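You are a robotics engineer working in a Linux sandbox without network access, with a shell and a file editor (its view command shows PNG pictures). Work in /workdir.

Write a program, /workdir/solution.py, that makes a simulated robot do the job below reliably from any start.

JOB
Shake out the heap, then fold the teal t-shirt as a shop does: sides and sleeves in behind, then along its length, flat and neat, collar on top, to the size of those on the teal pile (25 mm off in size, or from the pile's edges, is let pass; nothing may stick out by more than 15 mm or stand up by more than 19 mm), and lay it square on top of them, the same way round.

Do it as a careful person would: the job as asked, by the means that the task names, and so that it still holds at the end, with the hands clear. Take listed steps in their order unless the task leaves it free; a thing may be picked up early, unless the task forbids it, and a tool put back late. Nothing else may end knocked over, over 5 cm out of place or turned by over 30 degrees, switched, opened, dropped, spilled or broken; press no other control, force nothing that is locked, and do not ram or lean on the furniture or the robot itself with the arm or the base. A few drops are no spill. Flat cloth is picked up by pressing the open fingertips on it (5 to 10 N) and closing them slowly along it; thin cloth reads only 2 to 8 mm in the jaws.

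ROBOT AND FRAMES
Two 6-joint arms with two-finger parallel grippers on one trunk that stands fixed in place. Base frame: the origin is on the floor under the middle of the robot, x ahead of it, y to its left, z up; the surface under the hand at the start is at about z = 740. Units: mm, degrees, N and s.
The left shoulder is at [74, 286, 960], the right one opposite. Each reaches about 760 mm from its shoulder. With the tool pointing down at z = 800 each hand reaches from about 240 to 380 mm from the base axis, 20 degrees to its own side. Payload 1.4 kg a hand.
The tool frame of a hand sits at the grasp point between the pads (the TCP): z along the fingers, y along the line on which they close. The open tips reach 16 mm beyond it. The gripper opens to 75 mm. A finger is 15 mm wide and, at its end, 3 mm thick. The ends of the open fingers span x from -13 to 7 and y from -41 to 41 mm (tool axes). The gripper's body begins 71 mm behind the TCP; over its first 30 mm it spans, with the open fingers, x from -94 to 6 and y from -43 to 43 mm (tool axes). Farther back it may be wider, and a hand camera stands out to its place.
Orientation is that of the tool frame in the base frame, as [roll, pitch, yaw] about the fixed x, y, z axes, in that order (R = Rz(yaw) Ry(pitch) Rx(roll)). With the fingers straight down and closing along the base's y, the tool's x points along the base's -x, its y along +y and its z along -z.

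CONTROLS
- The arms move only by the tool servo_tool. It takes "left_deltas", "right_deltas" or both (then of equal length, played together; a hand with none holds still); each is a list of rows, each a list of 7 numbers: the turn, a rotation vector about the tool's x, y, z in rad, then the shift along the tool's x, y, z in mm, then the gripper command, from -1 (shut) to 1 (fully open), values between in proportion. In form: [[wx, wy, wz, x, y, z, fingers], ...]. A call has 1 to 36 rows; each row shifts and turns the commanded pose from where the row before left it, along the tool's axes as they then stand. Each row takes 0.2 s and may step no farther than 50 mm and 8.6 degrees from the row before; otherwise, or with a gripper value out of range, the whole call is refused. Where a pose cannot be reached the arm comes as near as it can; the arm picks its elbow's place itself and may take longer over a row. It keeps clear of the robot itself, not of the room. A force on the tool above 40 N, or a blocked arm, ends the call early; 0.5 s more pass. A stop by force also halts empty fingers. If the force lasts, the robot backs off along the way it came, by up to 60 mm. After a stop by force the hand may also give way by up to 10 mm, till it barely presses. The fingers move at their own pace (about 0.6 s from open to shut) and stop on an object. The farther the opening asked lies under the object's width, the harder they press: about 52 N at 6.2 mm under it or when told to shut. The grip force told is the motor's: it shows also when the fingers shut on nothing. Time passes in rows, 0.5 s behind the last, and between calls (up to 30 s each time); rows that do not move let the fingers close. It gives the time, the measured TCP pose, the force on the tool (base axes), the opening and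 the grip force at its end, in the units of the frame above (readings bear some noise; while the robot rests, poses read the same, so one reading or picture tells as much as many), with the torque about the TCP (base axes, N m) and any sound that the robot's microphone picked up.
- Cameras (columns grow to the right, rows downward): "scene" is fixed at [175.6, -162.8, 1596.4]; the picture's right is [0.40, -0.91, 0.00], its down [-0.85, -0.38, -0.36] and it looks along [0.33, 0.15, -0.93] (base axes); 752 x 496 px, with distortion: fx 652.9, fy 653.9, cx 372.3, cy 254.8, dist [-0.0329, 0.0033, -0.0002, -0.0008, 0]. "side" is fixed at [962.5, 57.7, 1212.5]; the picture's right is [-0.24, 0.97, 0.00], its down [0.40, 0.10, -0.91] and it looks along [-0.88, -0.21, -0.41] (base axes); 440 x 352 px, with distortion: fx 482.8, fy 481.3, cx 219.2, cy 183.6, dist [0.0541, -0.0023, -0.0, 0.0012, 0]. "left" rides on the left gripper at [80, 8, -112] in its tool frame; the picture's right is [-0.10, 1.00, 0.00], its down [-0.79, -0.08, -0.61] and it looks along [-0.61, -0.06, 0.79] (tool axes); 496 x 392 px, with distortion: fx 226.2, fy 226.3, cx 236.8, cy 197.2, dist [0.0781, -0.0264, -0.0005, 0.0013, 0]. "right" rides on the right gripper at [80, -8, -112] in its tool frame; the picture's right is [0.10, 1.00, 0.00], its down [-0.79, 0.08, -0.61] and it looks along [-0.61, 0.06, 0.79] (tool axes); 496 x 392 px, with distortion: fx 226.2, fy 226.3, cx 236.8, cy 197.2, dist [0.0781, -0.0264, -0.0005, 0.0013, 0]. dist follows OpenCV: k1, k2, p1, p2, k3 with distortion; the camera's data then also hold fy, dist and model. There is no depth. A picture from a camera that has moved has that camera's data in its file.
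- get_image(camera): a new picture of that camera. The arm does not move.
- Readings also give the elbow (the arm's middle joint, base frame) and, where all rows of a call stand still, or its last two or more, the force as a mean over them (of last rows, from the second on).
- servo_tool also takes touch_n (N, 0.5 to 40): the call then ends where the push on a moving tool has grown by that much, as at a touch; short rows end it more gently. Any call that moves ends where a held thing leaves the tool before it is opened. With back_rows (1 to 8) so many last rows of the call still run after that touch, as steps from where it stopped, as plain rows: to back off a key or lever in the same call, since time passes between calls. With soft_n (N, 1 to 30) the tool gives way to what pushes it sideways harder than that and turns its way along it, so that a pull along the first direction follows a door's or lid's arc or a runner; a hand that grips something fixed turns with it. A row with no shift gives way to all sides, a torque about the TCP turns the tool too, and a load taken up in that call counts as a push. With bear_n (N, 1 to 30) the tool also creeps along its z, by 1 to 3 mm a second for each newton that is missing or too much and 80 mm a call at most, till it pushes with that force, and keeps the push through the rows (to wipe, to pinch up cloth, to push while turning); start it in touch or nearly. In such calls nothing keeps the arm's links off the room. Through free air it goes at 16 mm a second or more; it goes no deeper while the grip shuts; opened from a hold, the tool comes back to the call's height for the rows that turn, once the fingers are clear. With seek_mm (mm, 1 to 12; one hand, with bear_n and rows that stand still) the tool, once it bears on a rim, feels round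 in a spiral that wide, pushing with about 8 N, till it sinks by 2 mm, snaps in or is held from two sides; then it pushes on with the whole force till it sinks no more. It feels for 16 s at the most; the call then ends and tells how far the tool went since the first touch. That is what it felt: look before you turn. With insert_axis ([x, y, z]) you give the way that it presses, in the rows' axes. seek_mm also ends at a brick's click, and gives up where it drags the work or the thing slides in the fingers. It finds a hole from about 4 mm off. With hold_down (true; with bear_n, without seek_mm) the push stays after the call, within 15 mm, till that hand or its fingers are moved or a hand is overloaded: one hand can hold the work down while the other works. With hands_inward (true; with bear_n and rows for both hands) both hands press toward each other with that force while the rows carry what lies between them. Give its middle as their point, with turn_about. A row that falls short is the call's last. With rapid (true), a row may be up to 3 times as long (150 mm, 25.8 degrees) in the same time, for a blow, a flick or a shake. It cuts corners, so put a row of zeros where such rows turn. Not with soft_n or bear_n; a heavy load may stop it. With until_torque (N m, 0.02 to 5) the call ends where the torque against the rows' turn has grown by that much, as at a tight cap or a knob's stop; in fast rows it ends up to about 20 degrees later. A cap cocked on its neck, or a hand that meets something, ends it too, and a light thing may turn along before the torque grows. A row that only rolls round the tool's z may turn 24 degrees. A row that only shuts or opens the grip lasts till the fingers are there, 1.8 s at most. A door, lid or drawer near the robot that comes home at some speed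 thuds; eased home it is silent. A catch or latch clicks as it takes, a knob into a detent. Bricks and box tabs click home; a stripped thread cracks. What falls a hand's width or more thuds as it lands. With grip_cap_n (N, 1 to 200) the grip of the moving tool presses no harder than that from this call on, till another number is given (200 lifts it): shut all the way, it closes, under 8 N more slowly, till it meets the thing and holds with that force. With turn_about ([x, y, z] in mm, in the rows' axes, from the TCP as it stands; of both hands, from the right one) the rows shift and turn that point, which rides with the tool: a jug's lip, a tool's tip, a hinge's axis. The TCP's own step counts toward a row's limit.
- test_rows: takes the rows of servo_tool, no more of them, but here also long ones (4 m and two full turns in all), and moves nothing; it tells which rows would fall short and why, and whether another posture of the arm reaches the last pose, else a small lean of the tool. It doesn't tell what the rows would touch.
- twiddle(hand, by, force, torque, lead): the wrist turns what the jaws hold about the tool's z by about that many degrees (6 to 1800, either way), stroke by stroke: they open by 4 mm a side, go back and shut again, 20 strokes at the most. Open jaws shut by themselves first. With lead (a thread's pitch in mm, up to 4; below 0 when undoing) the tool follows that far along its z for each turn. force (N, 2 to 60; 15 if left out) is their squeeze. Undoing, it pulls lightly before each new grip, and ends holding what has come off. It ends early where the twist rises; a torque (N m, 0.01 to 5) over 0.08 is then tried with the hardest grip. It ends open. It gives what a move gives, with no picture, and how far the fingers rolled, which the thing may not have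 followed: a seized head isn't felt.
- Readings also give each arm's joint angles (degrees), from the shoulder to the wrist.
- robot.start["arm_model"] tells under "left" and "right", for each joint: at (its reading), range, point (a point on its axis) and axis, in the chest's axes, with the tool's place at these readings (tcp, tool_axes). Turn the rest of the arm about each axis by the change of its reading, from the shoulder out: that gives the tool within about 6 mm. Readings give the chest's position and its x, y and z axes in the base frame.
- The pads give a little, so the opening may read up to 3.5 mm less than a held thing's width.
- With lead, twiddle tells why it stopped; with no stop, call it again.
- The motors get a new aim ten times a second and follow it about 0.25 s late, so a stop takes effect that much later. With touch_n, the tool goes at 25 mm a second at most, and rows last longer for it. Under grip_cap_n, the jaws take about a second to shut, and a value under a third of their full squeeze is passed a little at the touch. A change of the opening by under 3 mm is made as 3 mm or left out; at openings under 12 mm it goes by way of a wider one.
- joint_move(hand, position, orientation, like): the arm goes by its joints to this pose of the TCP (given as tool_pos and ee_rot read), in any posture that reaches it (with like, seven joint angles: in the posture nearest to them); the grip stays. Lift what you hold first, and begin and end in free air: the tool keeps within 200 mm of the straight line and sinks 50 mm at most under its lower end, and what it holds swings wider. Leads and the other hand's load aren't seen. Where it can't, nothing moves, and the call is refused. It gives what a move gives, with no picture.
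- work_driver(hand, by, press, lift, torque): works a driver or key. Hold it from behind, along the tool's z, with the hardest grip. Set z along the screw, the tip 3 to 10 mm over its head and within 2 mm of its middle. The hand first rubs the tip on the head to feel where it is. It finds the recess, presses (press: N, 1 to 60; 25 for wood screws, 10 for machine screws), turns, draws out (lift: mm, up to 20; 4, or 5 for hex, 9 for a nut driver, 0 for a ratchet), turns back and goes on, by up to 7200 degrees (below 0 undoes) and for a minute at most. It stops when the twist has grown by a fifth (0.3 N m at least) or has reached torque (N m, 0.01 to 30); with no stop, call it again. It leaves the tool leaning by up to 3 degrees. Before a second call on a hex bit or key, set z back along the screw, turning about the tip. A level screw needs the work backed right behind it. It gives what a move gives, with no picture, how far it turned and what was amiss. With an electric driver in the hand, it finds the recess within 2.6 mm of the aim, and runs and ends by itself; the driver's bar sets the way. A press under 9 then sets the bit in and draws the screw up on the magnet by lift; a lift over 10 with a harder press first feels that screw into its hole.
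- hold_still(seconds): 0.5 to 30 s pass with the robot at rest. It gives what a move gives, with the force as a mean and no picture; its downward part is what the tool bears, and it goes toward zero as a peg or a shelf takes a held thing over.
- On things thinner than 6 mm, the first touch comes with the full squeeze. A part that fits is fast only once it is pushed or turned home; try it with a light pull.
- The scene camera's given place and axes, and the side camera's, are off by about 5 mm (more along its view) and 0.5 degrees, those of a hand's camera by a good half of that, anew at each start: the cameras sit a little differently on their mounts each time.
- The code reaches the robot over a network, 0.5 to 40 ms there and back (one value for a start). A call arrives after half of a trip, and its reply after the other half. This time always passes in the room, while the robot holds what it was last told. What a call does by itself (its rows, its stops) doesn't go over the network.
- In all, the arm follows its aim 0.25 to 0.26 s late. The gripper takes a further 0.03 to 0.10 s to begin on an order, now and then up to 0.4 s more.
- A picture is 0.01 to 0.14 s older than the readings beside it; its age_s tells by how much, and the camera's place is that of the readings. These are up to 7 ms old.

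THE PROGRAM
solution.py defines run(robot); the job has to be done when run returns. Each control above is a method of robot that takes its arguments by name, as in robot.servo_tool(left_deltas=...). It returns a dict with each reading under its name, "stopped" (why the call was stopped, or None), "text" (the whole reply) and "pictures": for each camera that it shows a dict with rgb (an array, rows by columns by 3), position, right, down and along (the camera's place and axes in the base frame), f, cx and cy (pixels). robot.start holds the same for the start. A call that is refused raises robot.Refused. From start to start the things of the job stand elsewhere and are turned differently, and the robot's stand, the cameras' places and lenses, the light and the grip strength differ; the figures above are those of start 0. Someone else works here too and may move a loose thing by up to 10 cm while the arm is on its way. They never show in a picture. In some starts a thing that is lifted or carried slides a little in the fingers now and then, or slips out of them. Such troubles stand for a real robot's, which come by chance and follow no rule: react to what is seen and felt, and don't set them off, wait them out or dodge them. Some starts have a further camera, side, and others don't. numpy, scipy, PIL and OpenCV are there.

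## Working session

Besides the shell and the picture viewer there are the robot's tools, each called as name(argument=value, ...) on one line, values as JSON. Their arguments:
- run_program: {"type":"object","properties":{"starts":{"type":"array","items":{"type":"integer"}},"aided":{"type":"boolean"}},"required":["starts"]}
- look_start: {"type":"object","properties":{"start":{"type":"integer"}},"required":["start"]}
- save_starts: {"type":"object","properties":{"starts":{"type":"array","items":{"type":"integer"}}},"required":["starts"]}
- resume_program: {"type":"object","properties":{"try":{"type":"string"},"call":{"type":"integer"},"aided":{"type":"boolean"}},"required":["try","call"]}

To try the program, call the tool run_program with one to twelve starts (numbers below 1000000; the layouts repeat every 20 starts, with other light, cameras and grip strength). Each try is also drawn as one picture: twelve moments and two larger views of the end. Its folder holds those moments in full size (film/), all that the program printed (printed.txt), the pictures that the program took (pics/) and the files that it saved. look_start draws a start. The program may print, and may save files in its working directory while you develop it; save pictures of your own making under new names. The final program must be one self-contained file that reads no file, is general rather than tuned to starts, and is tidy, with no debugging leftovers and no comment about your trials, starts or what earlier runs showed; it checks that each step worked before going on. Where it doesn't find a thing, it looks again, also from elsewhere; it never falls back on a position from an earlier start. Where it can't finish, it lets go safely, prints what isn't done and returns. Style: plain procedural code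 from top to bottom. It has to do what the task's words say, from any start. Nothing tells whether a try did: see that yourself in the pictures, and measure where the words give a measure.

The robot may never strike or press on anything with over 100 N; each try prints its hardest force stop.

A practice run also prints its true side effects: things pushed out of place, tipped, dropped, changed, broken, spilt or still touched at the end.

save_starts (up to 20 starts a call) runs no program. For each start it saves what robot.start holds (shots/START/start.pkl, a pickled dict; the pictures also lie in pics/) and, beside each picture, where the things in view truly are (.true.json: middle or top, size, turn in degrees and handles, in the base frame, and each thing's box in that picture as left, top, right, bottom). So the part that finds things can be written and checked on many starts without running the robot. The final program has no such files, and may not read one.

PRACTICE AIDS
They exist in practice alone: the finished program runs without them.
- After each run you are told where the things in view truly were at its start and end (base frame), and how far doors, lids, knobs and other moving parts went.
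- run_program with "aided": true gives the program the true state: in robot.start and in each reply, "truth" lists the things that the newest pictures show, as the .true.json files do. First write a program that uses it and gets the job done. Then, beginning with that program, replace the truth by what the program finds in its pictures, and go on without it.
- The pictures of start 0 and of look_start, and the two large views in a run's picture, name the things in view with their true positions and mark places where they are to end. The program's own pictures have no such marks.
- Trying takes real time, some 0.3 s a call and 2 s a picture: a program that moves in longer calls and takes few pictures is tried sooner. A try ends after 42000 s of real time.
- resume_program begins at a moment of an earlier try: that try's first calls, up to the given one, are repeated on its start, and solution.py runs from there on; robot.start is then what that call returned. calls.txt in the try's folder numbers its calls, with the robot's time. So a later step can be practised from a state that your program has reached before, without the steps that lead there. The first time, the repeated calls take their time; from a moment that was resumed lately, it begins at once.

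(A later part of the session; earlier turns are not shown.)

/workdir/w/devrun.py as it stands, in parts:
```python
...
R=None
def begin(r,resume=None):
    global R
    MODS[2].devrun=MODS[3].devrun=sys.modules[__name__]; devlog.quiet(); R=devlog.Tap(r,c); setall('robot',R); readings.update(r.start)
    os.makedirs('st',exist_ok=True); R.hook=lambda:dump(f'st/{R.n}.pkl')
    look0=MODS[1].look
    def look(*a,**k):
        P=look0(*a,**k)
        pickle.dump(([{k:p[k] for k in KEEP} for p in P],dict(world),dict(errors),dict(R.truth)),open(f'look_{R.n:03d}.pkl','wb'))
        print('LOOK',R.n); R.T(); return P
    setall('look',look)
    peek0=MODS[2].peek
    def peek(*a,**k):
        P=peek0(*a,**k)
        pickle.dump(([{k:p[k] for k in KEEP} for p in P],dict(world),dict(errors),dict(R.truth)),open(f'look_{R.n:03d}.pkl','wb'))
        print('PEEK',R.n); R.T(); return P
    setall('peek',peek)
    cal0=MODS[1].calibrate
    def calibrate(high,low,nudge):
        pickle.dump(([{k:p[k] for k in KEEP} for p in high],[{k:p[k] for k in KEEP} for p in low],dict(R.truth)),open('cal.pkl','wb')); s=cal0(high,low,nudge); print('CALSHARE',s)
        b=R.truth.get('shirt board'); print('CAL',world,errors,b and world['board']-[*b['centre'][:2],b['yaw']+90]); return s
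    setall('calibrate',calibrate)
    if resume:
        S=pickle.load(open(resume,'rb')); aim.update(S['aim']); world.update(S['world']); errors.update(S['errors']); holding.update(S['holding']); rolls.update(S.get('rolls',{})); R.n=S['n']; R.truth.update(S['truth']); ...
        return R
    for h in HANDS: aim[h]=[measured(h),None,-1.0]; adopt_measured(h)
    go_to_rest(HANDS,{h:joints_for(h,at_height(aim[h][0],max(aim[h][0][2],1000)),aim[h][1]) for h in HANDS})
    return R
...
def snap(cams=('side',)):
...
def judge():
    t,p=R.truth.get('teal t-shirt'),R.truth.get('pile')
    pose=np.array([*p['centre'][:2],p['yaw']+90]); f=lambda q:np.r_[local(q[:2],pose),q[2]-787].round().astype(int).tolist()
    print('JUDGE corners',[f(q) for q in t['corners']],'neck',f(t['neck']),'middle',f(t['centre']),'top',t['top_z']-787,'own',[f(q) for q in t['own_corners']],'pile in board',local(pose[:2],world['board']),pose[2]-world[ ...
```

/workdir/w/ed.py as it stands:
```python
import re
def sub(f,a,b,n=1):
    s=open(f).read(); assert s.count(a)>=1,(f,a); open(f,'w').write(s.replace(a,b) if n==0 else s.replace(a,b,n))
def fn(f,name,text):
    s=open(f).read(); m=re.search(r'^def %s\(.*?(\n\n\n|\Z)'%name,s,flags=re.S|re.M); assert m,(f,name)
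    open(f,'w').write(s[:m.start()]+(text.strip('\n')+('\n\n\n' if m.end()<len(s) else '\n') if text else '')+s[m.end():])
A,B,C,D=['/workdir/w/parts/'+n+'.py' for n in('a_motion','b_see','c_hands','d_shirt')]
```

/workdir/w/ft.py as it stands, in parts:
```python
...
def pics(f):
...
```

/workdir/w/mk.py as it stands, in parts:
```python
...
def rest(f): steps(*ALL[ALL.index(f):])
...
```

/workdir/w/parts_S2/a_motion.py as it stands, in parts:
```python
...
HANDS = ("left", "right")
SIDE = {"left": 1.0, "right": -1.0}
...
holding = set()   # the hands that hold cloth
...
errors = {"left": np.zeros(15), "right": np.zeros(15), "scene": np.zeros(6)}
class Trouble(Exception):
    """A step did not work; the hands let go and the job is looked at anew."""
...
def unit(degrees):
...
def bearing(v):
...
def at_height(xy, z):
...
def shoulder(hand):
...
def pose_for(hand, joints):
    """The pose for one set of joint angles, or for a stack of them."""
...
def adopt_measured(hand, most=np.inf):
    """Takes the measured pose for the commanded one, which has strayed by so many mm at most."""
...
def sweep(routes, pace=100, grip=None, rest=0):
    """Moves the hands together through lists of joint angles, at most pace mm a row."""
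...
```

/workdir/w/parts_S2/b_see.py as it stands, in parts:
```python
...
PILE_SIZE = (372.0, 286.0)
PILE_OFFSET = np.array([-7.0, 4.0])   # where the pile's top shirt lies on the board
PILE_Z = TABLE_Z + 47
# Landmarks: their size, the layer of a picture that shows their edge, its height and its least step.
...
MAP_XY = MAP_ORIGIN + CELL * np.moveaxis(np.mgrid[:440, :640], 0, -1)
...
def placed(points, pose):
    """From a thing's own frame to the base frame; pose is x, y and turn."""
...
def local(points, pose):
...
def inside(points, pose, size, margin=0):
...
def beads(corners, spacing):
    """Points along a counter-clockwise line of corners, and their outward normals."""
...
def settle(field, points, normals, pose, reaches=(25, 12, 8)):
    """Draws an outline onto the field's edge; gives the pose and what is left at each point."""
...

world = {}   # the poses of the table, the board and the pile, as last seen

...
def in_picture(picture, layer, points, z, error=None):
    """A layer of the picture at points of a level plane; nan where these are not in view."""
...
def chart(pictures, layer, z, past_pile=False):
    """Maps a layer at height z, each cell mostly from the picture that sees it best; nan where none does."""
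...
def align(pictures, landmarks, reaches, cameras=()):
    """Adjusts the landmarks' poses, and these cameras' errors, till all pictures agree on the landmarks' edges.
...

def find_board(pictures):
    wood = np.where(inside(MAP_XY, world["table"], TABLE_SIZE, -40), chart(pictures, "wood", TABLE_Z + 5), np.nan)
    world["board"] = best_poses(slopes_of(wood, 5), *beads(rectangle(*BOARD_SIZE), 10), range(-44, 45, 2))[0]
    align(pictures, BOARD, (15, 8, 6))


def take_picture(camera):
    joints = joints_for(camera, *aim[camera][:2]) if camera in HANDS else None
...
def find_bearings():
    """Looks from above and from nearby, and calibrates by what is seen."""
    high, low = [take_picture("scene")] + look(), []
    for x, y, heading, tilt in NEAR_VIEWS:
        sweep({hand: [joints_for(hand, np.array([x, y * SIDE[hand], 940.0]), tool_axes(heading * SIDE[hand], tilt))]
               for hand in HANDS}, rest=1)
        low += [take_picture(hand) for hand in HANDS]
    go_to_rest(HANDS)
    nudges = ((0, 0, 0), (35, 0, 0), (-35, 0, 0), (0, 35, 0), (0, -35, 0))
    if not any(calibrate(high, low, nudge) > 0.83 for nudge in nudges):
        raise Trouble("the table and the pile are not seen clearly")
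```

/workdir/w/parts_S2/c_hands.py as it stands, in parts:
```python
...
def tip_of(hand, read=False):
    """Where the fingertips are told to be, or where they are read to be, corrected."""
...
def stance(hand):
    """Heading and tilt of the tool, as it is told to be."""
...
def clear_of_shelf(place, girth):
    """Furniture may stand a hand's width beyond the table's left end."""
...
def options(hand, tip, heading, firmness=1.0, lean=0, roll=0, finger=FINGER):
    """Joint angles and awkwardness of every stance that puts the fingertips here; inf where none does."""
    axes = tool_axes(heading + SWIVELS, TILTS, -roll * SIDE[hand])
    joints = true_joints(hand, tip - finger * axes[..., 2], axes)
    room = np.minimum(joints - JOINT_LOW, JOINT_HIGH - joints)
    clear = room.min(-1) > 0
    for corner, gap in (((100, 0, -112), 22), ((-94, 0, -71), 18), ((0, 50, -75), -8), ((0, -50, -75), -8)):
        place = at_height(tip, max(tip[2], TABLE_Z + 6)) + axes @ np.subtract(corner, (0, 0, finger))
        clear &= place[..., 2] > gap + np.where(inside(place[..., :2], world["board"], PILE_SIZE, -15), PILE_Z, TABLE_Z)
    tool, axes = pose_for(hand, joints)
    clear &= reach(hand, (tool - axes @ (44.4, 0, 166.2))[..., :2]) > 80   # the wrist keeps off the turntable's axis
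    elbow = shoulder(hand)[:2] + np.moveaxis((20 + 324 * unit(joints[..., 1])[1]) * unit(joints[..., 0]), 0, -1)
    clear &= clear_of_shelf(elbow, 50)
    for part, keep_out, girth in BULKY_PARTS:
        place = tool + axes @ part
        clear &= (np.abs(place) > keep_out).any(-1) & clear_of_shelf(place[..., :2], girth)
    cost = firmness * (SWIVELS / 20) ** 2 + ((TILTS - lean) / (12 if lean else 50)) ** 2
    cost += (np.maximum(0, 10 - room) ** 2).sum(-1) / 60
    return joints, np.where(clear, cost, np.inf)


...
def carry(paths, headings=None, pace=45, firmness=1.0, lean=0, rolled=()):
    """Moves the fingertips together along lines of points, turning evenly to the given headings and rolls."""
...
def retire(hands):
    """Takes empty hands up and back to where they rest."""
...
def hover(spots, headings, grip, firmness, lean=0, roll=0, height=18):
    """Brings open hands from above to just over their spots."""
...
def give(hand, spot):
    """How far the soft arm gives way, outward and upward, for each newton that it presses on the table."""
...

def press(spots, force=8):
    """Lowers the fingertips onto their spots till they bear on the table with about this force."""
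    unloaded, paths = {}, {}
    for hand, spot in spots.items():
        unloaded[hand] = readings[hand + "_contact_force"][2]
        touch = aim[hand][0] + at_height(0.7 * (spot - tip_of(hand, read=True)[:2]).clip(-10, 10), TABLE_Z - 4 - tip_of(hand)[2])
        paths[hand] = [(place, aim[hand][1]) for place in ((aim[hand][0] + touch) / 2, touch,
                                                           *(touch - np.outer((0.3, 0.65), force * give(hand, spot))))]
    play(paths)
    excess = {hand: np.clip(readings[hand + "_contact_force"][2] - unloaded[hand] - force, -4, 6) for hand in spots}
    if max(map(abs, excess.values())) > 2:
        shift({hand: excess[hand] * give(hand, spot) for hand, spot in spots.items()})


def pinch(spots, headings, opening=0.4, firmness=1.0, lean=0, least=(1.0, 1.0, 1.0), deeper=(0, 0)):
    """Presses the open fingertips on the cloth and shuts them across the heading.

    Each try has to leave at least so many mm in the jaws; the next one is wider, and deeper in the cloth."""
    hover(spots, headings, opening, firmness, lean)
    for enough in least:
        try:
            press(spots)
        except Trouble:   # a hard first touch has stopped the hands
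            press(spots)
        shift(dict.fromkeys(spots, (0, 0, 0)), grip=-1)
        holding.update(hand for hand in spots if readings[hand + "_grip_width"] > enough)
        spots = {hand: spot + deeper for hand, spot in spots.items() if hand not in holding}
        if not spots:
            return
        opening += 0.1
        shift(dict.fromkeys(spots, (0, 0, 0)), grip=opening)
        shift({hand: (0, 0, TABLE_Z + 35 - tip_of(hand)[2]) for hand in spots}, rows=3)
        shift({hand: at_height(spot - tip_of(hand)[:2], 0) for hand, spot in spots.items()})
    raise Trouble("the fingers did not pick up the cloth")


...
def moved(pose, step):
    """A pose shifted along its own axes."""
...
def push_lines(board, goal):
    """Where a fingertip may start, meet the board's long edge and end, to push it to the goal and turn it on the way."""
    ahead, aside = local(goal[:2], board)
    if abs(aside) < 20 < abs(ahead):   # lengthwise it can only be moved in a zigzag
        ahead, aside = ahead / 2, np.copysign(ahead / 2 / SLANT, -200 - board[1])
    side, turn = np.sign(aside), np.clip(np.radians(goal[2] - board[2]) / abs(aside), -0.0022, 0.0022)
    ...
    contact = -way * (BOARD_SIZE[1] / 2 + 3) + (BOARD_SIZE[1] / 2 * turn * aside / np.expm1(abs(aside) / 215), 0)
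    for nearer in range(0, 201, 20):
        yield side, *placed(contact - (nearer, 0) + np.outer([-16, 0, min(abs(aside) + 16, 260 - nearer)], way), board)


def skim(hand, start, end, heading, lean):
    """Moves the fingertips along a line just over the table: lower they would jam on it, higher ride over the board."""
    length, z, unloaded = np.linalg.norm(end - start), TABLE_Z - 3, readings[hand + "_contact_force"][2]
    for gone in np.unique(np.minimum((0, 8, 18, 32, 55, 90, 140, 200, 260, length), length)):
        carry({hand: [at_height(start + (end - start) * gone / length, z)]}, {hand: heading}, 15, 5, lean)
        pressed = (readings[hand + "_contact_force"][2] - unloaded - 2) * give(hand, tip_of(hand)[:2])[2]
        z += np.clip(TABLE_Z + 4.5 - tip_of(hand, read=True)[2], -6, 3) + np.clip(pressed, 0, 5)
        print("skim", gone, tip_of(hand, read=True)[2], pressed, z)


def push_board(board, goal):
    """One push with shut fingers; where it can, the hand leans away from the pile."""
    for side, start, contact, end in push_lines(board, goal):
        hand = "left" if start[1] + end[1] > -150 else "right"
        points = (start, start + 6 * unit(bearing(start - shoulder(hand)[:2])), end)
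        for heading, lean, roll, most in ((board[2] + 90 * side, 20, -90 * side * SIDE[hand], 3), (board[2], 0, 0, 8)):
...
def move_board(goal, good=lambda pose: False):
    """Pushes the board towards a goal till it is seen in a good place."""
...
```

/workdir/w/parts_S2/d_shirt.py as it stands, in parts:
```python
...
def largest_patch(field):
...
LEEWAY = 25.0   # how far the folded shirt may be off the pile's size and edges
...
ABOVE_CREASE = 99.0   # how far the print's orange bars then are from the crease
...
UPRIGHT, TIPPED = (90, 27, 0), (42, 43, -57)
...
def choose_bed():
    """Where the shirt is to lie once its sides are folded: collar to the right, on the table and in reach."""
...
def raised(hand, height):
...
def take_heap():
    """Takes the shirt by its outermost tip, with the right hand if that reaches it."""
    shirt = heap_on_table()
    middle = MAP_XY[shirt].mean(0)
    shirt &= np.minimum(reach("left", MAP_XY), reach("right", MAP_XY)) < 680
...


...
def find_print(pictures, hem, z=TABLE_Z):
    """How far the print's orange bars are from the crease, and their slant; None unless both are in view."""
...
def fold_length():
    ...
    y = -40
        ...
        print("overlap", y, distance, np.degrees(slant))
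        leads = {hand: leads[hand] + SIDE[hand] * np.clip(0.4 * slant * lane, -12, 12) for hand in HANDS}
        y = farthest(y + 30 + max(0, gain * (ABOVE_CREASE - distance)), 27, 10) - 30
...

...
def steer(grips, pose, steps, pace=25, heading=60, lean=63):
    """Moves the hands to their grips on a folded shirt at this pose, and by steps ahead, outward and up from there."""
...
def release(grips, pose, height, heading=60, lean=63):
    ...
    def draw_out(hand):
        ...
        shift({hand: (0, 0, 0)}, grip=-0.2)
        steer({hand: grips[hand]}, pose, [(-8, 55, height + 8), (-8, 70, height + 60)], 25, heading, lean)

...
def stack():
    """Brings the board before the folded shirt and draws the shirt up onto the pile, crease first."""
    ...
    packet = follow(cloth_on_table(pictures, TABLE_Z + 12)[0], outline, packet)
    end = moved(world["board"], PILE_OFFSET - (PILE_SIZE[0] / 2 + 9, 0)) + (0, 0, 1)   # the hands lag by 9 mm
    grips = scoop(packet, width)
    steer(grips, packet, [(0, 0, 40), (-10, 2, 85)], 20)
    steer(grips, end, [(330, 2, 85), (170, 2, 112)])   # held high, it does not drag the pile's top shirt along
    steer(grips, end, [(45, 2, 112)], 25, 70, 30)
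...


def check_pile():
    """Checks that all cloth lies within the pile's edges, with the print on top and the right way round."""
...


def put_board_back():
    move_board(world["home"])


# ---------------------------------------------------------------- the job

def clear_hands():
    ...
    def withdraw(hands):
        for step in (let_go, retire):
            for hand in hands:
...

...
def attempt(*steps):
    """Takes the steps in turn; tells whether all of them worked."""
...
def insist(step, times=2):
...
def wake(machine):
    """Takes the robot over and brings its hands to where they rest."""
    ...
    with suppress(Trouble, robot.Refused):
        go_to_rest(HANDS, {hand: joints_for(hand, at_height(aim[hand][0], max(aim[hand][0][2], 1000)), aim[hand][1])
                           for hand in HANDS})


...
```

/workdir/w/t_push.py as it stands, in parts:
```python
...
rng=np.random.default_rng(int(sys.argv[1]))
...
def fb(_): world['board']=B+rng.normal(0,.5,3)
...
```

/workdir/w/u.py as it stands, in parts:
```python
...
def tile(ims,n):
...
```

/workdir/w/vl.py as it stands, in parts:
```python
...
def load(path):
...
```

View /workdir/w/o.png

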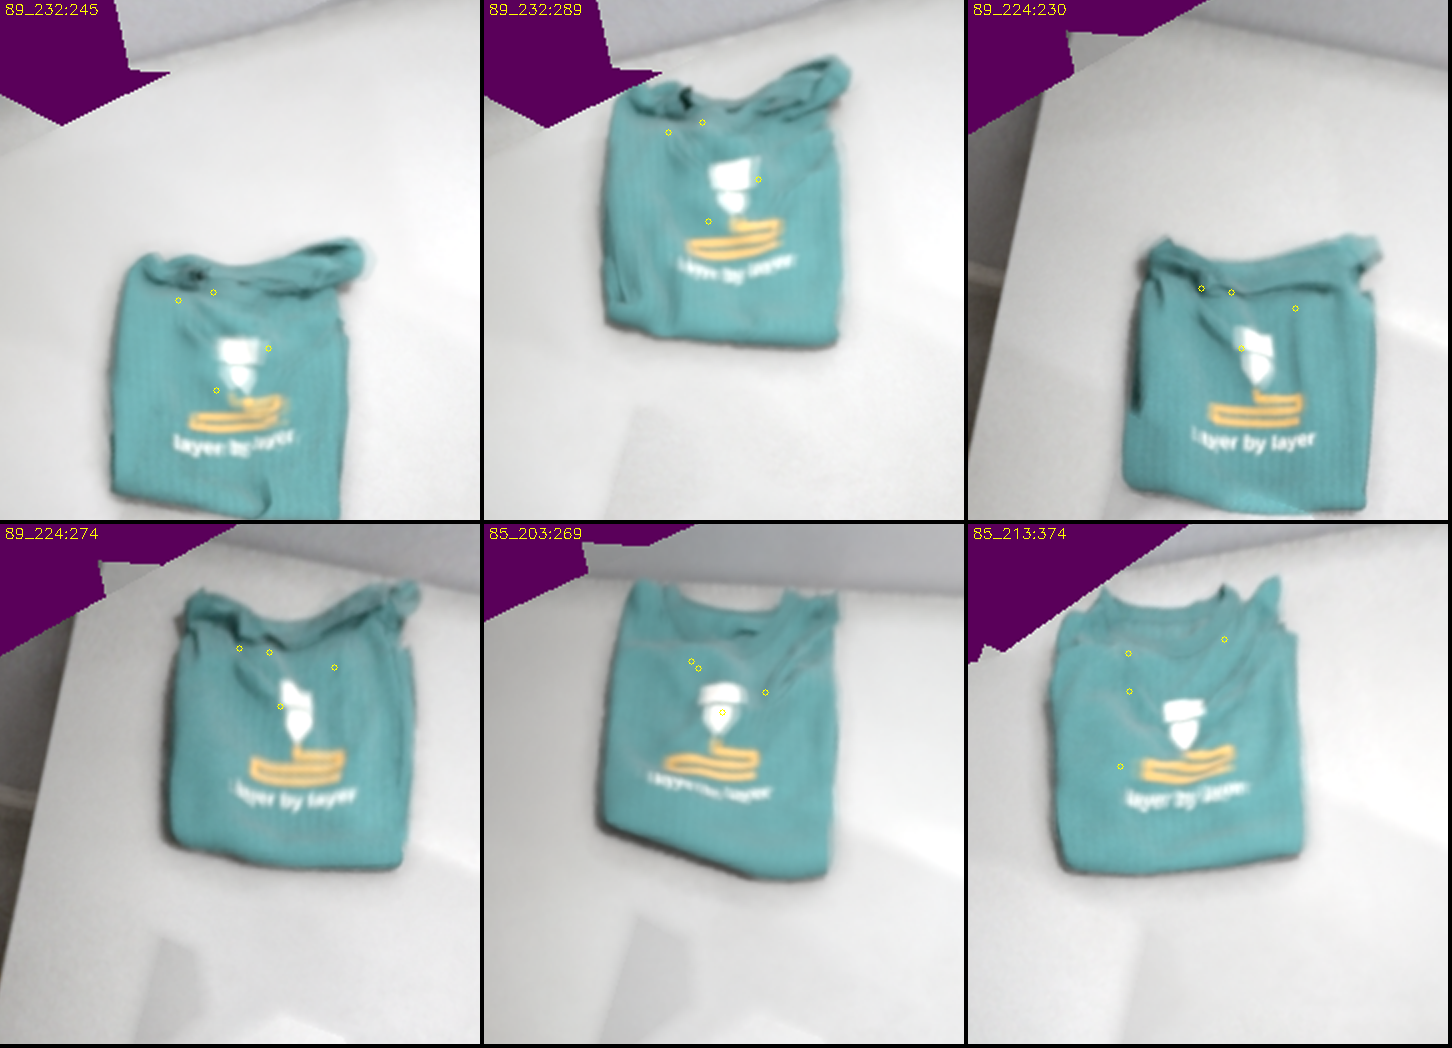

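```bash
cd /workdir/w; cat > /tmp/e.py <<'E'
from ed import *
fn(A,'go_to_rest','''
def set_anew(hands):
    """Takes empty hands whose commanded pose has strayed to where they rest, on a way that the robot picks."""
    for hand in sorted(adrift.intersection(hands)):
        position, axes = pose_for(hand, REST[hand])
        readings.update(robot.joint_move(hand=hand, position=position.tolist(),
                                         orientation=Rotation.from_matrix(axes).as_euler("xyz", degrees=True).tolist()))
        aim[hand][:2] = position, axes
        adrift.discard(hand)
        if readings["stopped"]:
            adopt_measured(hand)
            raise Trouble(readings["stopped"])


def go_to_rest(hands, via=None):
    """Takes empty hands to where they rest."""
    sweep({hand: [via[hand], REST[hand]] if via else [REST[hand]] for hand in hands})
    set_anew(hands)
''')
sub(B,'''PILE_OFFSET = np.array([-7.0, 4.0])   # where the pile's top shirt lies on the board
''','''PILE_SIDES = np.array([(130, 143), (-180, 143), (-180, -143), (130, -143)], float)   # its straight edges
''')
sub(B,'''world = {}   # the poses of the table, the board and the pile, as last seen''','''world = dict.fromkeys(("table", "board", "pile"), np.zeros(3))   # the poses of things, as last seen''')
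sub(B,'''def find_board(pictures):
''','''def find_board(pictures):
    """Finds the board, and the pile that lies loose on it: its top is what is teal in all pictures."""
''')
sub(B,'''    align(pictures, BOARD, (15, 8, 6))
''','''    align(pictures, BOARD, (15, 8, 6))
    top = np.fmin.reduce([in_picture(picture, "teal", MAP_XY, PILE_Z - 9) for picture in pictures])
    world["pile"], _ = settle(top, *beads(PILE_SIDES, 8), world["board"], (70, 40, 20, 10))
''')
sub(B,'''        raise Trouble("the table and the pile are not seen clearly")
''','''        raise Trouble("the table and the pile are not seen clearly")
    find_board(high[1:])
''')
sub(C,'''inside(place[..., :2], world["board"], PILE_SIZE, -15)''','''inside(place[..., :2], world["pile"], PILE_SIZE, -12)''')
sub(C,'''        clear &= (np.abs(place) > keep_out).any(-1) & clear_of_shelf(place[..., :2], girth)
''','''        clear &= (np.abs(place) > keep_out).any(-1) & clear_of_shelf(place[..., :2], girth)
        clear &= np.linalg.norm(place - shoulder(hand), axis=-1) > 76 + girth
''')
sub(C,'''def press(spots, force=8):
    """Lowers the fingertips onto their spots till they bear on the table with about this force."""''','''def press(spots, level, force=8):
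    """Lowers the fingertips onto their spots till they bear on a top at this level with about this force."""''')
sub(C,'''TABLE_Z - 4 - tip_of(hand)[2])''','''level - 4 - tip_of(hand)[2])''')
sub(C,'''deeper=(0, 0)):''','''deeper=(0, 0), level=TABLE_Z):''')
sub(C,'''    hover(spots, headings, opening, firmness, lean)
''','''    hover(spots, headings, opening, firmness, lean, height=18 if level == TABLE_Z else level - TABLE_Z + 45)
''')
sub(C,'press(spots)','press(spots, level)',0)
sub(C,'''(0, 0, TABLE_Z + 35 - tip_of(hand)[2])''','''(0, 0, level + 35 - tip_of(hand)[2])''')
sub(C,'''    for nearer in range(0, 201, 20):
        yield side, *placed(contact - (nearer, 0) + np.outer([-16, 0,''','''    overhang = max(0, (-side * local(placed(PILE_SIDES, world["pile"]), board)[:, 1]).max() - BOARD_SIZE[1] / 2)
    for nearer in range(0, 201, 20):
        yield side, *placed(contact - (nearer, 0) + np.outer([-16 - overhang, 0,''')
fn(C,'skim','''
def skim(hand, start, end, heading, lean):
    """Moves the fingertips along a line just over the table: lower they would jam on it, higher ride over the board."""
    length, way, pile = np.linalg.norm(end - start), unit(bearing(end - start)), world["pile"]
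    z, height, unloaded = TABLE_Z - 3, np.inf, readings[hand + "_contact_force"][2]
    for gone in np.unique(np.minimum((0, 8, 18, 32, 55, 85, 120, 160, 205, 255, length), length)):
        world["pile"] = pile + at_height(way * max(gone - 16, 0), 0)
        carry({hand: [at_height(start + way * gone, z)]}, {hand: heading}, 15, 5, lean)
        before, height = height, tip_of(hand, read=True)[2]
        print("skim", gone, height, z, np.array(stance(hand)))
        if height > min(max(before + 4, TABLE_Z + 8.5), TABLE_Z + 22):
            raise Trouble("the fingertips have got onto the board")
        pressed = (readings[hand + "_contact_force"][2] - unloaded - 2) * give(hand, tip_of(hand)[:2])[2]
        z += np.clip(TABLE_Z + 4 - height, -6, 3) + np.clip(pressed, 0, 5)
''')
sub(D,'''        for step in (let_go, retire):''','''        for step in (let_go, retire, set_anew):''')
sub(D,'''[(-8, 55, height + 8), (-8, 70, height + 60)]''','''[(-8, 55, height + 8), (8, 68, height + 60)]''')
sub(D,'''    end = moved(world["board"], PILE_OFFSET - (PILE_SIZE[0] / 2 + 9, 0)) + (0, 0, 1)''','''    end = moved(world["pile"], (-PILE_SIZE[0] / 2 - 9, 0)) + (0, 0, 1)''')
sub(D,'''0.4 * slant * lane''','''0.55 * slant * lane''')
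E
PYTHONPATH=. python3 /tmp/e.py; cat t_push.py; cat > t_chk.py <<'E'
from vl import *
import d_shirt as d, types; d.devrun=types.SimpleNamespace(keep=lambda *a:0)
for f in ['085_start203/look_362','089_start232/look_444','083_start165/look_356']:
    P,t=load(f'../runs/{f}.pkl'); p=t['pile']; pile=np.array([*p['centre'][:2],p['yaw']+90]); s=t['teal t-shirt']
    print(f,[local(c[:2],pile) for c in s['corners']],local(s['neck'][:2],pile))
    for z in (787,795,803):
        top=np.fmin.reduce([in_picture(p,'cloth',MAP_XY,z) for p in P])
        c=local(MAP_XY[largest_patch(top)],pile); c2=local(MAP_XY[largest_patch(chart(P,'cloth',z))],pile)
        print(z,c.max(0),c.min(0),'chart',c2.max(0),c2.min(0))
    print(find_print(P, moved(pile, (64, 0)) - (0, 0, 90), PILE_Z))
for f in ['085_start203/look_312','089_start232/look_392','083_start165/look_283','089_start224/look_342']:
    P,t=load(f'../runs/{f}.pkl'); p=t['pile']; pile=np.array([*p['centre'][:2],p['yaw']+90]); find_board(P)
    top=np.fmin.reduce([in_picture(p,'cloth',MAP_XY,795) for p in P]); top[~inside(MAP_XY,pile,PILE_SIZE,-25)]=0; c=local(MAP_XY[largest_patch(top)],pile)
    print(f,local(world['pile'][:2],pile),world['pile'][2]-pile[2],c.max(0),c.min(0),find_print(P, moved(pile, (64, 0)) - (0, 0, 90), PILE_Z))
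E
python3 t_chk.py
```

```text
import sys,pickle,types; sys.path[:0]=['/workdir/w','/workdir/w/parts']
from ft import *
import ft, c_hands as ch, builtins
L=pickle.load(open('layouts.pkl','rb'))
rng=np.random.default_rng(int(sys.argv[1]))
B=None; PK=None; DEEP=[0]; last={}
def push(a,b):
    global B
    n=int(np.linalg.norm(b-a)/2)+1
    for k in range(n):
        p=local(a+(b-a)*(k+1)/n,B); v=turned((b-a)/n,-B[2])
        if abs(p[0])<196 and abs(p[1])<161-8:
            nn=np.array([0,-np.sign(p[1])]); r=np.array([p[0],161*np.sign(p[1])]); c2=135**2
            if v@nn<=0: continue
            rp=np.array([-r[1],r[0]]); M=np.eye(2)+np.outer(rp,rp)/c2; f=np.linalg.solve(M,v); mu=.7
            if abs(f[0])>mu*(f@nn): f=np.array([np.sign(f[0])*mu,nn[1]]); f*= (v@nn)/((M@f)@nn)
            B=np.array([*placed(f,B),B[2]+np.degrees(rp@f/c2)])
            if PK is not None:
                q=local(placed(beads(rectangle(392,322),8)[0],B),PK); DEEP[0]=max(DEEP[0],np.minimum(q[:,0],143-abs(q[:,1])).max())
c0=ch.skim; N=[0]
def skim(h,a,b,*k):
    c0(h,a,b,*k); push(a+rng.normal(0,3,2),b+rng.normal(0,5,2)); N[0]+=1
ch.skim=skim; ch.look=lambda:0
def fb(_): world['board']=B+rng.normal(0,.5,3)
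ch.find_board=fb; ch.print=d.print=lambda *a:0
def fetch():
    global PK
    PK=np.array([min(636,near_edge(0)+455)-rng.uniform(0,20),rng.uniform(-45,45),0]); DEEP[0]=-99; fetch_board(PK); out.append(f'deep {DEEP[0]:.0f}'); PK=None
for k in sorted(L):
    if len(sys.argv)>2 and str(k) not in sys.argv[2:]: continue
    setup('084_start199/st/48'); world['table']=L[k][1]+rng.normal(0,(3,3,.3)); world['home']=world['board']=B=L[k][2]+rng.normal(0,(4,4,.5)); world['bed']=choose_bed()
    for h in HANDS: errors[h]=rng.normal(0,1,15)*HAND_SPREAD
    out=[k]
    for f in (make_room,fetch,put_board_back):
        N[0]=0
        try: f(); out+=[N[0],B.round()]
        except Trouble as e: out+=[N[0],B.round(),'!!',str(e)]; break
    print(*out,'err',(B-world['home']).round(),flush=True)
085_start203/look_362 [array([-146.,  152.]), array([-196., -131.]), array([ 145., -124.]), array([147., 130.])] [163.  17.]
787 [182.5 169. ] [-212.5 -156. ] chart [182.5 169. ] [-212.5 -156. ]
795 [180. 164.] [-205.  -153.5] chart [180. 164.] [-205. -156.]
803 [175. 159.] [-200.  -148.5] chart [175. 159.] [-200.  -153.5]
(101.0, 0.1663763066202088)
089_start232/look_444 [array([-180.1,   69.7]), array([-171.9, -218.6]), array([ 168.3, -206.2]), array([133.2,  60.6])] [168.  -69.6]
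787 [175.5 136.4] [-202.7 -206.2] chart [175.9 140.7] [-202.7 -210.5]
795 [170.6 130.5] [-196.6 -200.1] chart [171.  139.1] [-196.6 -210.3]
803 [165.6 124.4] [-192.1 -192.3] chart [167.8 137.8] [-192.1 -210.3]
None
083_start165/look_356 [array([160.3, 138.6]), array([-169.3,  131.4]), array([-169.1, -148.7]), array([ 184.7, -158.7])] [202.2   2.7]
787 [217.4 153.7] [-187.4 -164.1] chart [217.4 153.7] [-187.4 -164.2]
795 [211.8 159. ] [-182.4 -159.1] chart [212.2 159. ] [-182.4 -161. ]
803 [206.  163.7] [-177.5 -153.2] chart [209.1 163.7] [-177.8 -156.7]
(117.0, 0.13747654784240126)
085_start203/look_312 [-1.3  1.2] -0.43219930785306526 [160. 134.] [-172.5 -128.5] (85.0, 0.017944250871079797)
089_start232/look_392 [2.9 1.1] -0.7392593344879579 [165.5 130.4] [-168.9 -130.7] (85.0, 0.008275261324041832)
083_start165/look_283 [1.7 3.5] -0.6387436476411161 [162.8 138.8] [-169.6 -127.6] (86.0, 0.0046167247386762165)
089_start224/look_342 [-1.  -2.5] 0.6511821597001104 [157.9 142. ] [-173.2 -142.6] (84.0, 0.016885553470919797)
```

```bash
cd /workdir/w; cat > /tmp/e.py <<'E'
from ed import *
sub(D,'''    """Takes the shirt by its outermost tip, with the right hand if that reaches it."""
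''','''    """Takes the shirt by its outermost tip, with the right hand if that reaches it; or back from the pile."""
    if world.pop("on pile", False):
        pinch({"right": placed((100, 0), world["pile"])}, {"right": -30}, firmness=0.3, level=PILE_Z)
        carry({"right": [raised("right", 400)]}, firmness=0.1)
        return
''')
sub(D,'''    steer(grips, end, [(330, 2, 85), (170, 2, 112)])''','''    world["on pile"] = True
    steer(grips, end, [(330, 2, 85), (170, 2, 112)])''')
fn(D,'check_pile','''
def pat_flat():
    """Pats the shirt down on the pile with open fingers, from the crease to the collar."""
    spots = [{hand: placed((x, y + 85 * SIDE[hand]), world["pile"]) for hand in HANDS} for x in (-130, -15, 95) for y in (-32, 32)]
    hover(spots[0], {hand: world["pile"][2] - UPRIGHT[0] * SIDE[hand] for hand in HANDS}, 1, 1, UPRIGHT[1], height=112)
    for pair in spots:
        devrun.judge()
        carry({hand: [at_height(pair[hand], PILE_Z + z) for z in (65, -2, -2, 65)] for hand in HANDS}, pace=40, lean=UPRIGHT[1])
    retire(HANDS)


def check_pile():
    """Checks that all cloth lies within the pile's edges, with the print on top and the right way round."""
    pictures = look()
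    cloth = local(MAP_XY[largest_patch(chart(pictures, "cloth", PILE_Z + 10))], world["pile"])
    beyond = np.r_[cloth.max(0), -cloth.min(0)] - np.tile(PILE_SIZE, 2) / 2
    distance, _ = find_print(pictures, moved(world["pile"], (64, 0)) - (0, 0, 90), PILE_Z) or (0, 0)
    print("pile", beyond, distance, _)
    devrun.judge()
    if beyond.max() > LEEWAY or abs(distance - ABOVE_CREASE) > LEEWAY:
        raise Trouble("the shirt does not lie square on the pile")
''')
fn(D,'put_board_back','''
def put_board_back():
    """Slides the board to where it stood; if the pile has slipped on it, the two share the difference."""
    move_board(moved(world["home"], -local(world["pile"][:2], world["board"]) / 2))
    devrun.judge()
''')
fn(D,'run','''
def fold_and_stack():
    """One go at the whole job, from the shirt as it lies; tells whether it is seen to be done."""
    if not (attempt(make_room, take_heap, take_shoulders, take_one_side, fold_second_side, swing_round, fold_length)
            and insist(push_away) and insist(stack)):
        return False
    attempt(pat_flat)
    return insist(check_pile)


def run(robot):
    wake(robot)
    if not insist(find_bearings, 3):
        print("Not done: the shirt is untouched, as the table and the pile were not found.")
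        return
    world["home"], world["bed"] = world["board"], choose_bed()
    if not any(fold_and_stack() for _ in range(6)):
        print("Not done: the shirt does not lie neatly folded on the pile.")
    if not insist(put_board_back):
        print("Not done: the pile is not back in its place.")
''')
sub('/workdir/w/t_push.py','''def fb(_): world['board']=B+rng.normal(0,.5,3)''','''def fb(_): world['board']=B+rng.normal(0,.5,3); world['pile']=moved(world['board'],(-6,5))''')
sub('/workdir/w/t_push.py','''world['bed']=choose_bed()''','''world['bed']=choose_bed(); fb(0)''')
sub('/workdir/w/devrun.py','''    t,p=R.truth.get('teal t-shirt'),R.truth.get('pile')
''','''    t,p=R.truth.get('teal t-shirt'),R.truth.get('pile')
    if not t: return
''')
sub('/workdir/w/devrun.py','''def begin(r,resume=None):''','''def begin(r,resume=None,move=True):''')
sub('/workdir/w/devrun.py','''        return R
    for h''','''    if resume or not move: return R
    for h''')
E
PYTHONPATH=. python3 /tmp/e.py; sed -n 30,60p fake.py; (timeout 900 python3 t_push.py 1 > /tmp/p1.txt 2>&1 &); cd /workdir; cat > /tmp/t9.py <<'E'
import glob,re,c_hands,sc
d.devrun.keep=lambda *a:0; d.devrun.judge=lambda:d.devrun.snap(); V=1
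d.devrun.snap=lambda *a:V and print('   ',*[(tip_of(h),np.array(stance(h))) for h in HANDS])
def setw(f): W,E=pickle.load(open(f'runs/{f}.pkl','rb'))[1:3]; world.update(W); errors.update(E); holding.clear(); d.look=lambda *a:pics(f)
for a,b in (('089_start224/look_274','089_start224/look_342'),('089_start232/look_289','089_start232/look_392'),('083_start165/look_240','083_start165/look_283')):
    setw(a); d.move_board=lambda g,*a:(print(g),setw(b)); stack(); print('pat'); pat_flat()
setw('089_start224/look_044'); find_board(d.look()); take_heap(); d.devrun.snap()
E
python3 w/ft.py 077_start130/st/116 "$(cat /tmp/t9.py)" | cut -c1-200
```

```text
packet [620.6 -54.7  -1.3] 93.5 -0.014261405072522371 [[-145, -149, -151, -153, -155, -152, -151, -152, -154, -155, -152, -149, -136, -132], [138, 149, 151, 152, 153, 152, 152, 146, 144, 143, 142, 140
[ 377.6 -357.7   -0. ]
[402.6 -57.7  -0. ]
follow [620.6 -54.7  -1.3] [619.8 -53.7  -1.5] 1.0
    (array([660. ,  70.8, 741. ]), array([-61.5,  63. ])) (array([ 653.6, -180.1,  741. ]), array([58.5, 66. ]))
    (array([662.3,  42.8, 741. ]), array([-61.5,  63. ])) (array([ 657.3, -152.2,  741. ]), array([58.5, 57. ]))
grips {'left': array([ 34. , 111.5, 724. ]), 'right': array([  34. , -111.5,  724. ])}
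    (array([646.7,  59.2, 809. ]), array([-61.5,  63. ])) (array([ 640.9, -167.7,  809. ]), array([58.5, 60. ]))
    (array([423.6,  57.1, 836. ]), array([-65.3,  63. ])) (array([ 402.4, -168.9,  836. ]), array([54.7, 60. ]))
    (array([299.1,  68.8, 836. ]), array([-75.3,  39. ])) (array([ 278. , -157.2,  836. ]), array([64.7, 39. ]))
    (array([254.3,  73. , 786. ]), array([-75.3,  30. ])) (array([ 233.2, -153. ,  786. ]), array([69.7, 27. ]))
    (array([254.3,  73. , 786. ]), array([-75.3,  30. ])) (array([ 235. , -219.5,  836. ]), array([74.7, 21. ]))
    (array([254.3,  73. , 786. ]), array([-75.3,  30. ])) (array([ 239.7, -136.6,  774. ]), array([64.7, 15. ]))
    (array([268.4, 138. , 836. ]), array([-75.3,  27. ])) (array([ 239.7, -136.6,  774. ]), array([64.7, 15. ]))
    (array([268.4, 138. , 836. ]), array([-75.3,  27. ])) (array([ 239.7, -136.6,  836. ]), array([64.7, 24. ]))
    (array([ 414. ,  164.7, 1004. ]), array([-70.,  27.])) (array([ 414. , -238.3, 1004. ]), array([70., 27.]))
pat
   CLASH? 23 body body 5 [283.  12. 978.] [ 263. -167.  975.]
   CLASH? 23 body body 1 [284.  11. 892.] [ 264. -167.  889.]
    (array([280.4,   8.6, 852. ]), array([-96.3,  27. ])) (array([ 261.6, -160.3,  852. ]), array([83.7, 27. ]))
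   CLASH? 24 body body 1 [283.  12. 866.] [ 262. -168.  863.]
    (array([280.4,   8.6, 852. ]), array([-96.3,  27. ])) (array([ 261.6, -160.3,  852. ]), array([83.7, 27. ]))
   CLASH? 24 body body 2 [290.  76. 866.] [ 270. -104.  863.]
    (array([287.4,  72.3, 852. ]), array([-96.3,  27. ])) (array([268.6, -96.7, 852. ]), array([83.7, 27. ]))
   CLASH? 24 body body 0 [290.  76. 866.] [ 270. -104.  863.]
    (array([394.6,  -4.1, 852. ]), array([-96.3,  27. ])) (array([ 375.8, -173. ,  852. ]), array([83.7, 27. ]))
   CLASH? 26 body body 0 [398.   0. 866.] [ 375. -181.  862.]
    (array([401.7,  59.5, 852. ]), array([-96.3,  27. ])) (array([ 382.9, -109.4,  852. ]), array([83.7, 27. ]))
   CLASH? 26 body body 0 [405.  64. 866.] [ 383. -117.  862.]
    (array([504. , -16.2, 852. ]), array([-96.3,  27. ])) (array([ 485.2, -185.2,  852. ]), array([83.7, 27. ]))
   CLASH? 26 body body 0 [508. -11. 866.] [ 484. -193.  861.]
   CLASH? 26 body body 0 [515.  53. 866.] [ 492. -129.  861.]
packet [621.7   4.4   0.5] 95.0 0.05830206378986912 [[-142, -145, -146, -148, -147, -146, -146, -146, -145, -144, -140, -136, -129, -134], [139, 143, 145, 146, 145, 146, 146, 144, 141, 139, 138, 136, 
[ 378.7 -298.6    0. ]
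[403.7   1.4   0. ]
follow [621.7   4.4   0.5] [621.8   4.9   0.5] 0.9824561403508771
    (array([657.7, 129.8, 741. ]), array([-59.5,  57. ])) (array([ 659.8, -119.2,  741. ]), array([60.5, 66. ]))
    (array([660.9, 101.8, 741. ]), array([-59.5,  57. ])) (array([662.6, -91.2, 741. ]), array([60.5, 66. ]))
grips {'left': array([ 34. , 110.5, 724. ]), 'right': array([  34. , -110.5,  724. ])}
    (array([644.8, 117.6, 809. ]), array([-59.5,  60. ])) (array([ 646.7, -107.4,  809. ]), array([60.5, 66. ]))
    (array([436.6, 176.8, 836. ]), array([-68.7,  60. ])) (array([402.4, -45.6, 836. ]), array([51.3, 66. ]))
    (array([313.1, 195.8, 836. ]), array([-78.7,  39. ])) (array([278.9, -26.6, 836. ]), array([61.3, 39. ]))
    (array([268.6, 202.6, 786. ]), array([-78.7,  21. ])) (array([234.4, -19.8, 786. ]), array([61.3, 27. ]))
    (array([268.6, 202.6, 786. ]), array([-78.7,  21. ])) (array([232.3, -86.2, 836. ]), array([71.3, 27. ]))
    (array([268.6, 202.6, 786. ]), array([-78.7,  21. ])) (array([241.9,  -3.7, 774. ]), array([61.3, 15. ]))
    (array([286.5, 266.6, 836. ]), array([-78.7,  24. ])) (array([241.9,  -3.7, 774. ]), array([61.3, 15. ]))
    (array([286.5, 266.6, 836. ]), array([-78.7,  24. ])) (array([241.9,  -3.7, 836. ]), array([61.3, 24. ]))
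    (array([ 414. ,  297.1, 1004. ]), array([-70.,  27.])) (array([ 414. , -103.9, 1004. ]), array([70., 27.]))
pat
   CLASH? 21 body body 5 [294. 134. 976.] [265. -45. 972.]
   CLASH? 18 body body 1 [295. 133. 890.] [267. -43. 886.]
    (array([290.9, 137.8, 852. ]), array([-99.7,  27. ])) (array([262.1, -29.7, 852. ]), array([80.3, 27. ]))
   CLASH? 18 body body 3 [294. 133. 797.] [267. -43. 793.]
    (array([290.9, 137.8, 852. ]), array([-99.7,  27. ])) (array([262.1, -29.7, 852. ]), array([80.3, 27. ]))
   CLASH? 19 body body 0 [294. 133. 864.] [266. -44. 860.]
    (array([301.7, 200.9, 852. ]), array([-99.7,  27. ])) (array([273. ,  33.4, 852. ]), array([80.3, 27. ]))
   CLASH? 17 body body 6 [408. 115. 797.] [378. -60. 794.]
    (array([404.2, 118.4, 852. ]), array([-99.7,  27. ])) (array([375.5, -49.2, 852. ]), array([80.3, 27. ]))
   CLASH? 18 body body 0 [407. 115. 864.] [377. -61. 861.]
    (array([415.1, 181.5, 852. ]), array([-99.7,  27. ])) (array([386.3,  13.9, 852. ]), array([80.3, 27. ]))
   CLASH? 16 body body 6 [516.  97. 797.] [485. -76. 796.]
    (array([512.7,  99.8, 852. ]), array([-99.7,  27. ])) (array([483.9, -67.8, 852. ]), array([80.3, 27. ]))
   CLASH? 16 body body 0 [516.  97. 864.] [485. -77. 863.]
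   CLASH? 18 body body 0 [526. 163. 863.] [496. -15. 863.]
packet [601.4  13.6  10.4] 110.0 0.15030364372469646 [[-141, -143, -143, -144, -145, -147, -147, -147, -149, -149, -148, -145, -143, -142], [138, 142, 145, 151, 152, 152, 151, 151, 150, 151, 149, 146,
[ 358.4 -289.4    0. ]
[383.4  10.6   0. ]
follow [601.4  13.6  10.4] [601.4  13.3  10.4] 0.9043478260869565
    (array([615.6, 141.4, 741. ]), array([-54.6,  63. ])) (array([ 660. , -101.6,  741. ]), array([60.4, 63. ]))
    (array([623.6, 114.4, 741. ]), array([-49.6,  57. ])) (array([657.9, -73.5, 741. ]), array([60.4, 57. ]))
grips {'left': array([ 34. , 109.5, 724. ]), 'right': array([  34. , -109.5,  724. ])}
    (array([605. , 127.3, 809. ]), array([-49.6,  60. ])) (array([645.1, -92.1, 809. ]), array([65.4, 60. ]))
    (array([403.2, 130.8, 836. ]), array([-62.6,  60. ])) (array([393., -92., 836.]), array([57.4, 60. ]))
    (array([278.4, 136.5, 836. ]), array([-72.6,  39. ])) (array([268.1, -86.2, 836. ]), array([67.4, 39. ]))
    (array([233.4, 138.6, 786. ]), array([-77.6,  24. ])) (array([223.2, -84.2, 786. ]), array([72.4, 24. ]))
    (array([233.4, 138.6, 786. ]), array([-77.6,  24. ])) (array([ 228.1, -150.5,  836. ]), array([82.4, 27. ]))
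    (array([233.4, 138.6, 786. ]), array([-77.6,  24. ])) (array([228.9, -67.4, 774. ]), array([77.4, 18. ]))
    (array([244.4, 204.2, 836. ]), array([-77.6,  21. ])) (array([228.9, -67.4, 774. ]), array([77.4, 18. ]))
    (array([244.4, 204.2, 836. ]), array([-77.6,  21. ])) (array([228.9, -67.4, 836. ]), array([72.4, 24. ]))
    (array([ 414. ,  228.3, 1004. ]), array([-70.,  27.])) (array([ 414. , -170.7, 1004. ]), array([70., 27.]))
pat
   CLASH? 25 body body 5 [261.  65. 986.] [ 255. -101.  973.]
   CLASH? 26 body body 0 [260.  65. 926.] [ 255. -102.  913.]
    (array([262.6,  77.6, 852. ]), array([-103.6,   33. ])) (array([251.8, -92.1, 852. ]), array([86.4, 27. ]))
    (array([262.6,  77.6, 852. ]), array([-103.6,   33. ])) (array([251.8, -92.1, 852. ]), array([86.4, 27. ]))
   CLASH? 29 body body 2 [267. 135. 873.] [259. -39. 861.]
    (array([266.6, 141.4, 852. ]), array([-103.6,   30. ])) (array([255.8, -28.2, 852. ]), array([86.4, 27. ]))
   CLASH? 28 body body 4 [377.  63. 872.] [ 369. -108.  862.]
    (array([377.3,  70.3, 852. ]), array([-103.6,   30. ])) (array([366.5, -99.4, 852. ]), array([86.4, 27. ]))
   CLASH? 28 body body 0 [377.  63. 872.] [ 369. -108.  862.]
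    (array([381.4, 134.1, 852. ]), array([-103.6,   30. ])) (array([370.6, -35.5, 852. ]), array([86.4, 27. ]))
   CLASH? 28 body body 4 [489.  58. 870.] [ 478. -115.  861.]
    (array([487.1,  63.3, 852. ]), array([-103.6,   30. ])) (array([ 476.3, -106.4,  852. ]), array([86.4, 27. ]))
   CLASH? 28 body body 0 [489.  58. 870.] [ 478. -115.  861.]
    (array([ 339.6,  259.5, 1096.8]), array([-5.5, 29.2])) (array([ 405.7, -654.6, 1140. ]), array([-30.,  48.]))
```

```bash
cd /workdir/w; cat > /tmp/e.py <<'E'
from ed import *
fn(D,'pat_flat','''
def pat_flat():
    """Pats the shirt down on the pile with open fingers, the two hands always on opposite spots."""
    pile = moved(world["pile"], (-20, 0))
    pairs = [{hand: placed(np.multiply(spot, SIDE[hand]), pile) for hand in HANDS}
             for spot in ((-108, 118), (-108, 45), (0, 100), (108, 45), (108, 118), (0, 125))]
    hover(pairs[0], {hand: pile[2] - UPRIGHT[0] * SIDE[hand] for hand in HANDS}, 1, 1, UPRIGHT[1], height=112)
    for spots in pairs:
        devrun.judge()
        carry({hand: [at_height(spots[hand], PILE_Z + z) for z in (65, -2, -2, 65)] for hand in HANDS}, pace=40, lean=UPRIGHT[1])
    retire(HANDS)
''')
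E
PYTHONPATH=. python3 /tmp/e.py; cd ..; python3 w/ft.py 077_start130/st/116 "$(cat /tmp/t9.py)" | cut -c1-200 | grep -A9 "^pat"; cat /tmp/p1.txt
```

```text
pat
    (array([289.5,  73. , 852. ]), array([-96.3,  27. ])) (array([ 478.1, -185.4,  852. ]), array([83.7, 27. ]))
    (array([289.5,  73. , 852. ]), array([-96.3,  27. ])) (array([ 478.1, -185.4,  852. ]), array([83.7, 27. ]))
    (array([281.5,   0.5, 852. ]), array([-96.3,  27. ])) (array([ 486.2, -112.9,  852. ]), array([83.7, 27. ]))
    (array([394.9,  43.2, 852. ]), array([-96.3,  27. ])) (array([ 372.8, -155.6,  852. ]), array([83.7, 27. ]))
    (array([496.1, -23.4, 852. ]), array([-96.3,  27. ])) (array([271.5, -89. , 852. ]), array([83.7, 27. ]))
    (array([504.2,  49.1, 852. ]), array([-96.3,  27. ])) (array([ 263.4, -161.5,  852. ]), array([83.7, 27. ]))
packet [621.7   4.4   0.5] 95.0 0.05830206378986912 [[-142, -145, -146, -148, -147, -146, -146, -146, -145, -144, -140, -136, -129, -134], [139, 143, 145, 146, 145, 146, 146, 144, 141, 139, 138, 136, 
[ 378.7 -298.6    0. ]
[403.7   1.4   0. ]
--
pat
    (array([303.9, 201.6, 852. ]), array([-99.7,  27. ])) (array([476.8, -67.6, 852. ]), array([80.3, 27. ]))
    (array([303.9, 201.6, 852. ]), array([-99.7,  27. ])) (array([476.8, -67.6, 852. ]), array([80.3, 27. ]))
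    (array([291.5, 129.6, 852. ]), array([-99.7,  27. ])) (array([489.2,   4.4, 852. ]), array([80.3, 27. ]))
    (array([407.3, 165.6, 852. ]), array([-99.7,  27. ])) (array([373.4, -31.6, 852. ]), array([80.3, 27. ]))
   CLASH? 29 body body 1 [435. 146. 863.] [352. -26. 861.]
    (array([504.4,  93.1, 852. ]), array([-99.7,  27. ])) (array([276.3,  40.9, 852. ]), array([80.3, 27. ]))
    (array([516.8, 165. , 852. ]), array([-99.7,  27. ])) (array([263.9, -31. , 852. ]), array([80.3, 27. ]))
packet [601.4  13.6  10.4] 110.0 0.15030364372469646 [[-141, -143, -143, -144, -145, -147, -147, -147, -149, -149, -148, -145, -143, -142], [138, 142, 145, 151, 152, 152, 151, 151, 150, 151, 149, 146,
[ 358.4 -289.4    0. ]
--
pat
    (array([268.7, 142.3, 852. ]), array([-93.6,  27. ])) (array([ 469.3, -106.9,  852. ]), array([86.4, 27. ]))
    (array([268.7, 142.3, 852. ]), array([-93.6,  27. ])) (array([ 469.3, -106.9,  852. ]), array([86.4, 27. ]))
    (array([264. ,  69.4, 852. ]), array([-103.6,   30. ])) (array([473.9, -34.1, 852. ]), array([86.4, 27. ]))
    (array([375.3, 117.5, 852. ]), array([-103.6,   30. ])) (array([362.6, -82.1, 852. ]), array([86.4, 27. ]))
    (array([479.6,  55.7, 852. ]), array([-103.6,   30. ])) (array([258.3, -20.4, 852. ]), array([86.4, 27. ]))
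    (array([484.2, 128.6, 852. ]), array([-103.6,   30. ])) (array([253.7, -93.2, 852. ]), array([86.4, 27. ]))
    (array([ 339.6,  259.5, 1096.8]), array([-5.5, 29.2])) (array([ 405.7, -654.6, 1140. ]), array([-30.,  48.]))
Traceback (most recent call last):
  File "/workdir/w/t_push.py", line 36, in <module>
    try: f(); out+=[N[0],B.round()]
         ~^^
  File "/workdir/w/parts/d_shirt.py", line 616, in put_board_back
    devrun.judge()
    ^^^^^^^^^^^^
AttributeError: 'types.SimpleNamespace' object has no attribute 'judge'
```

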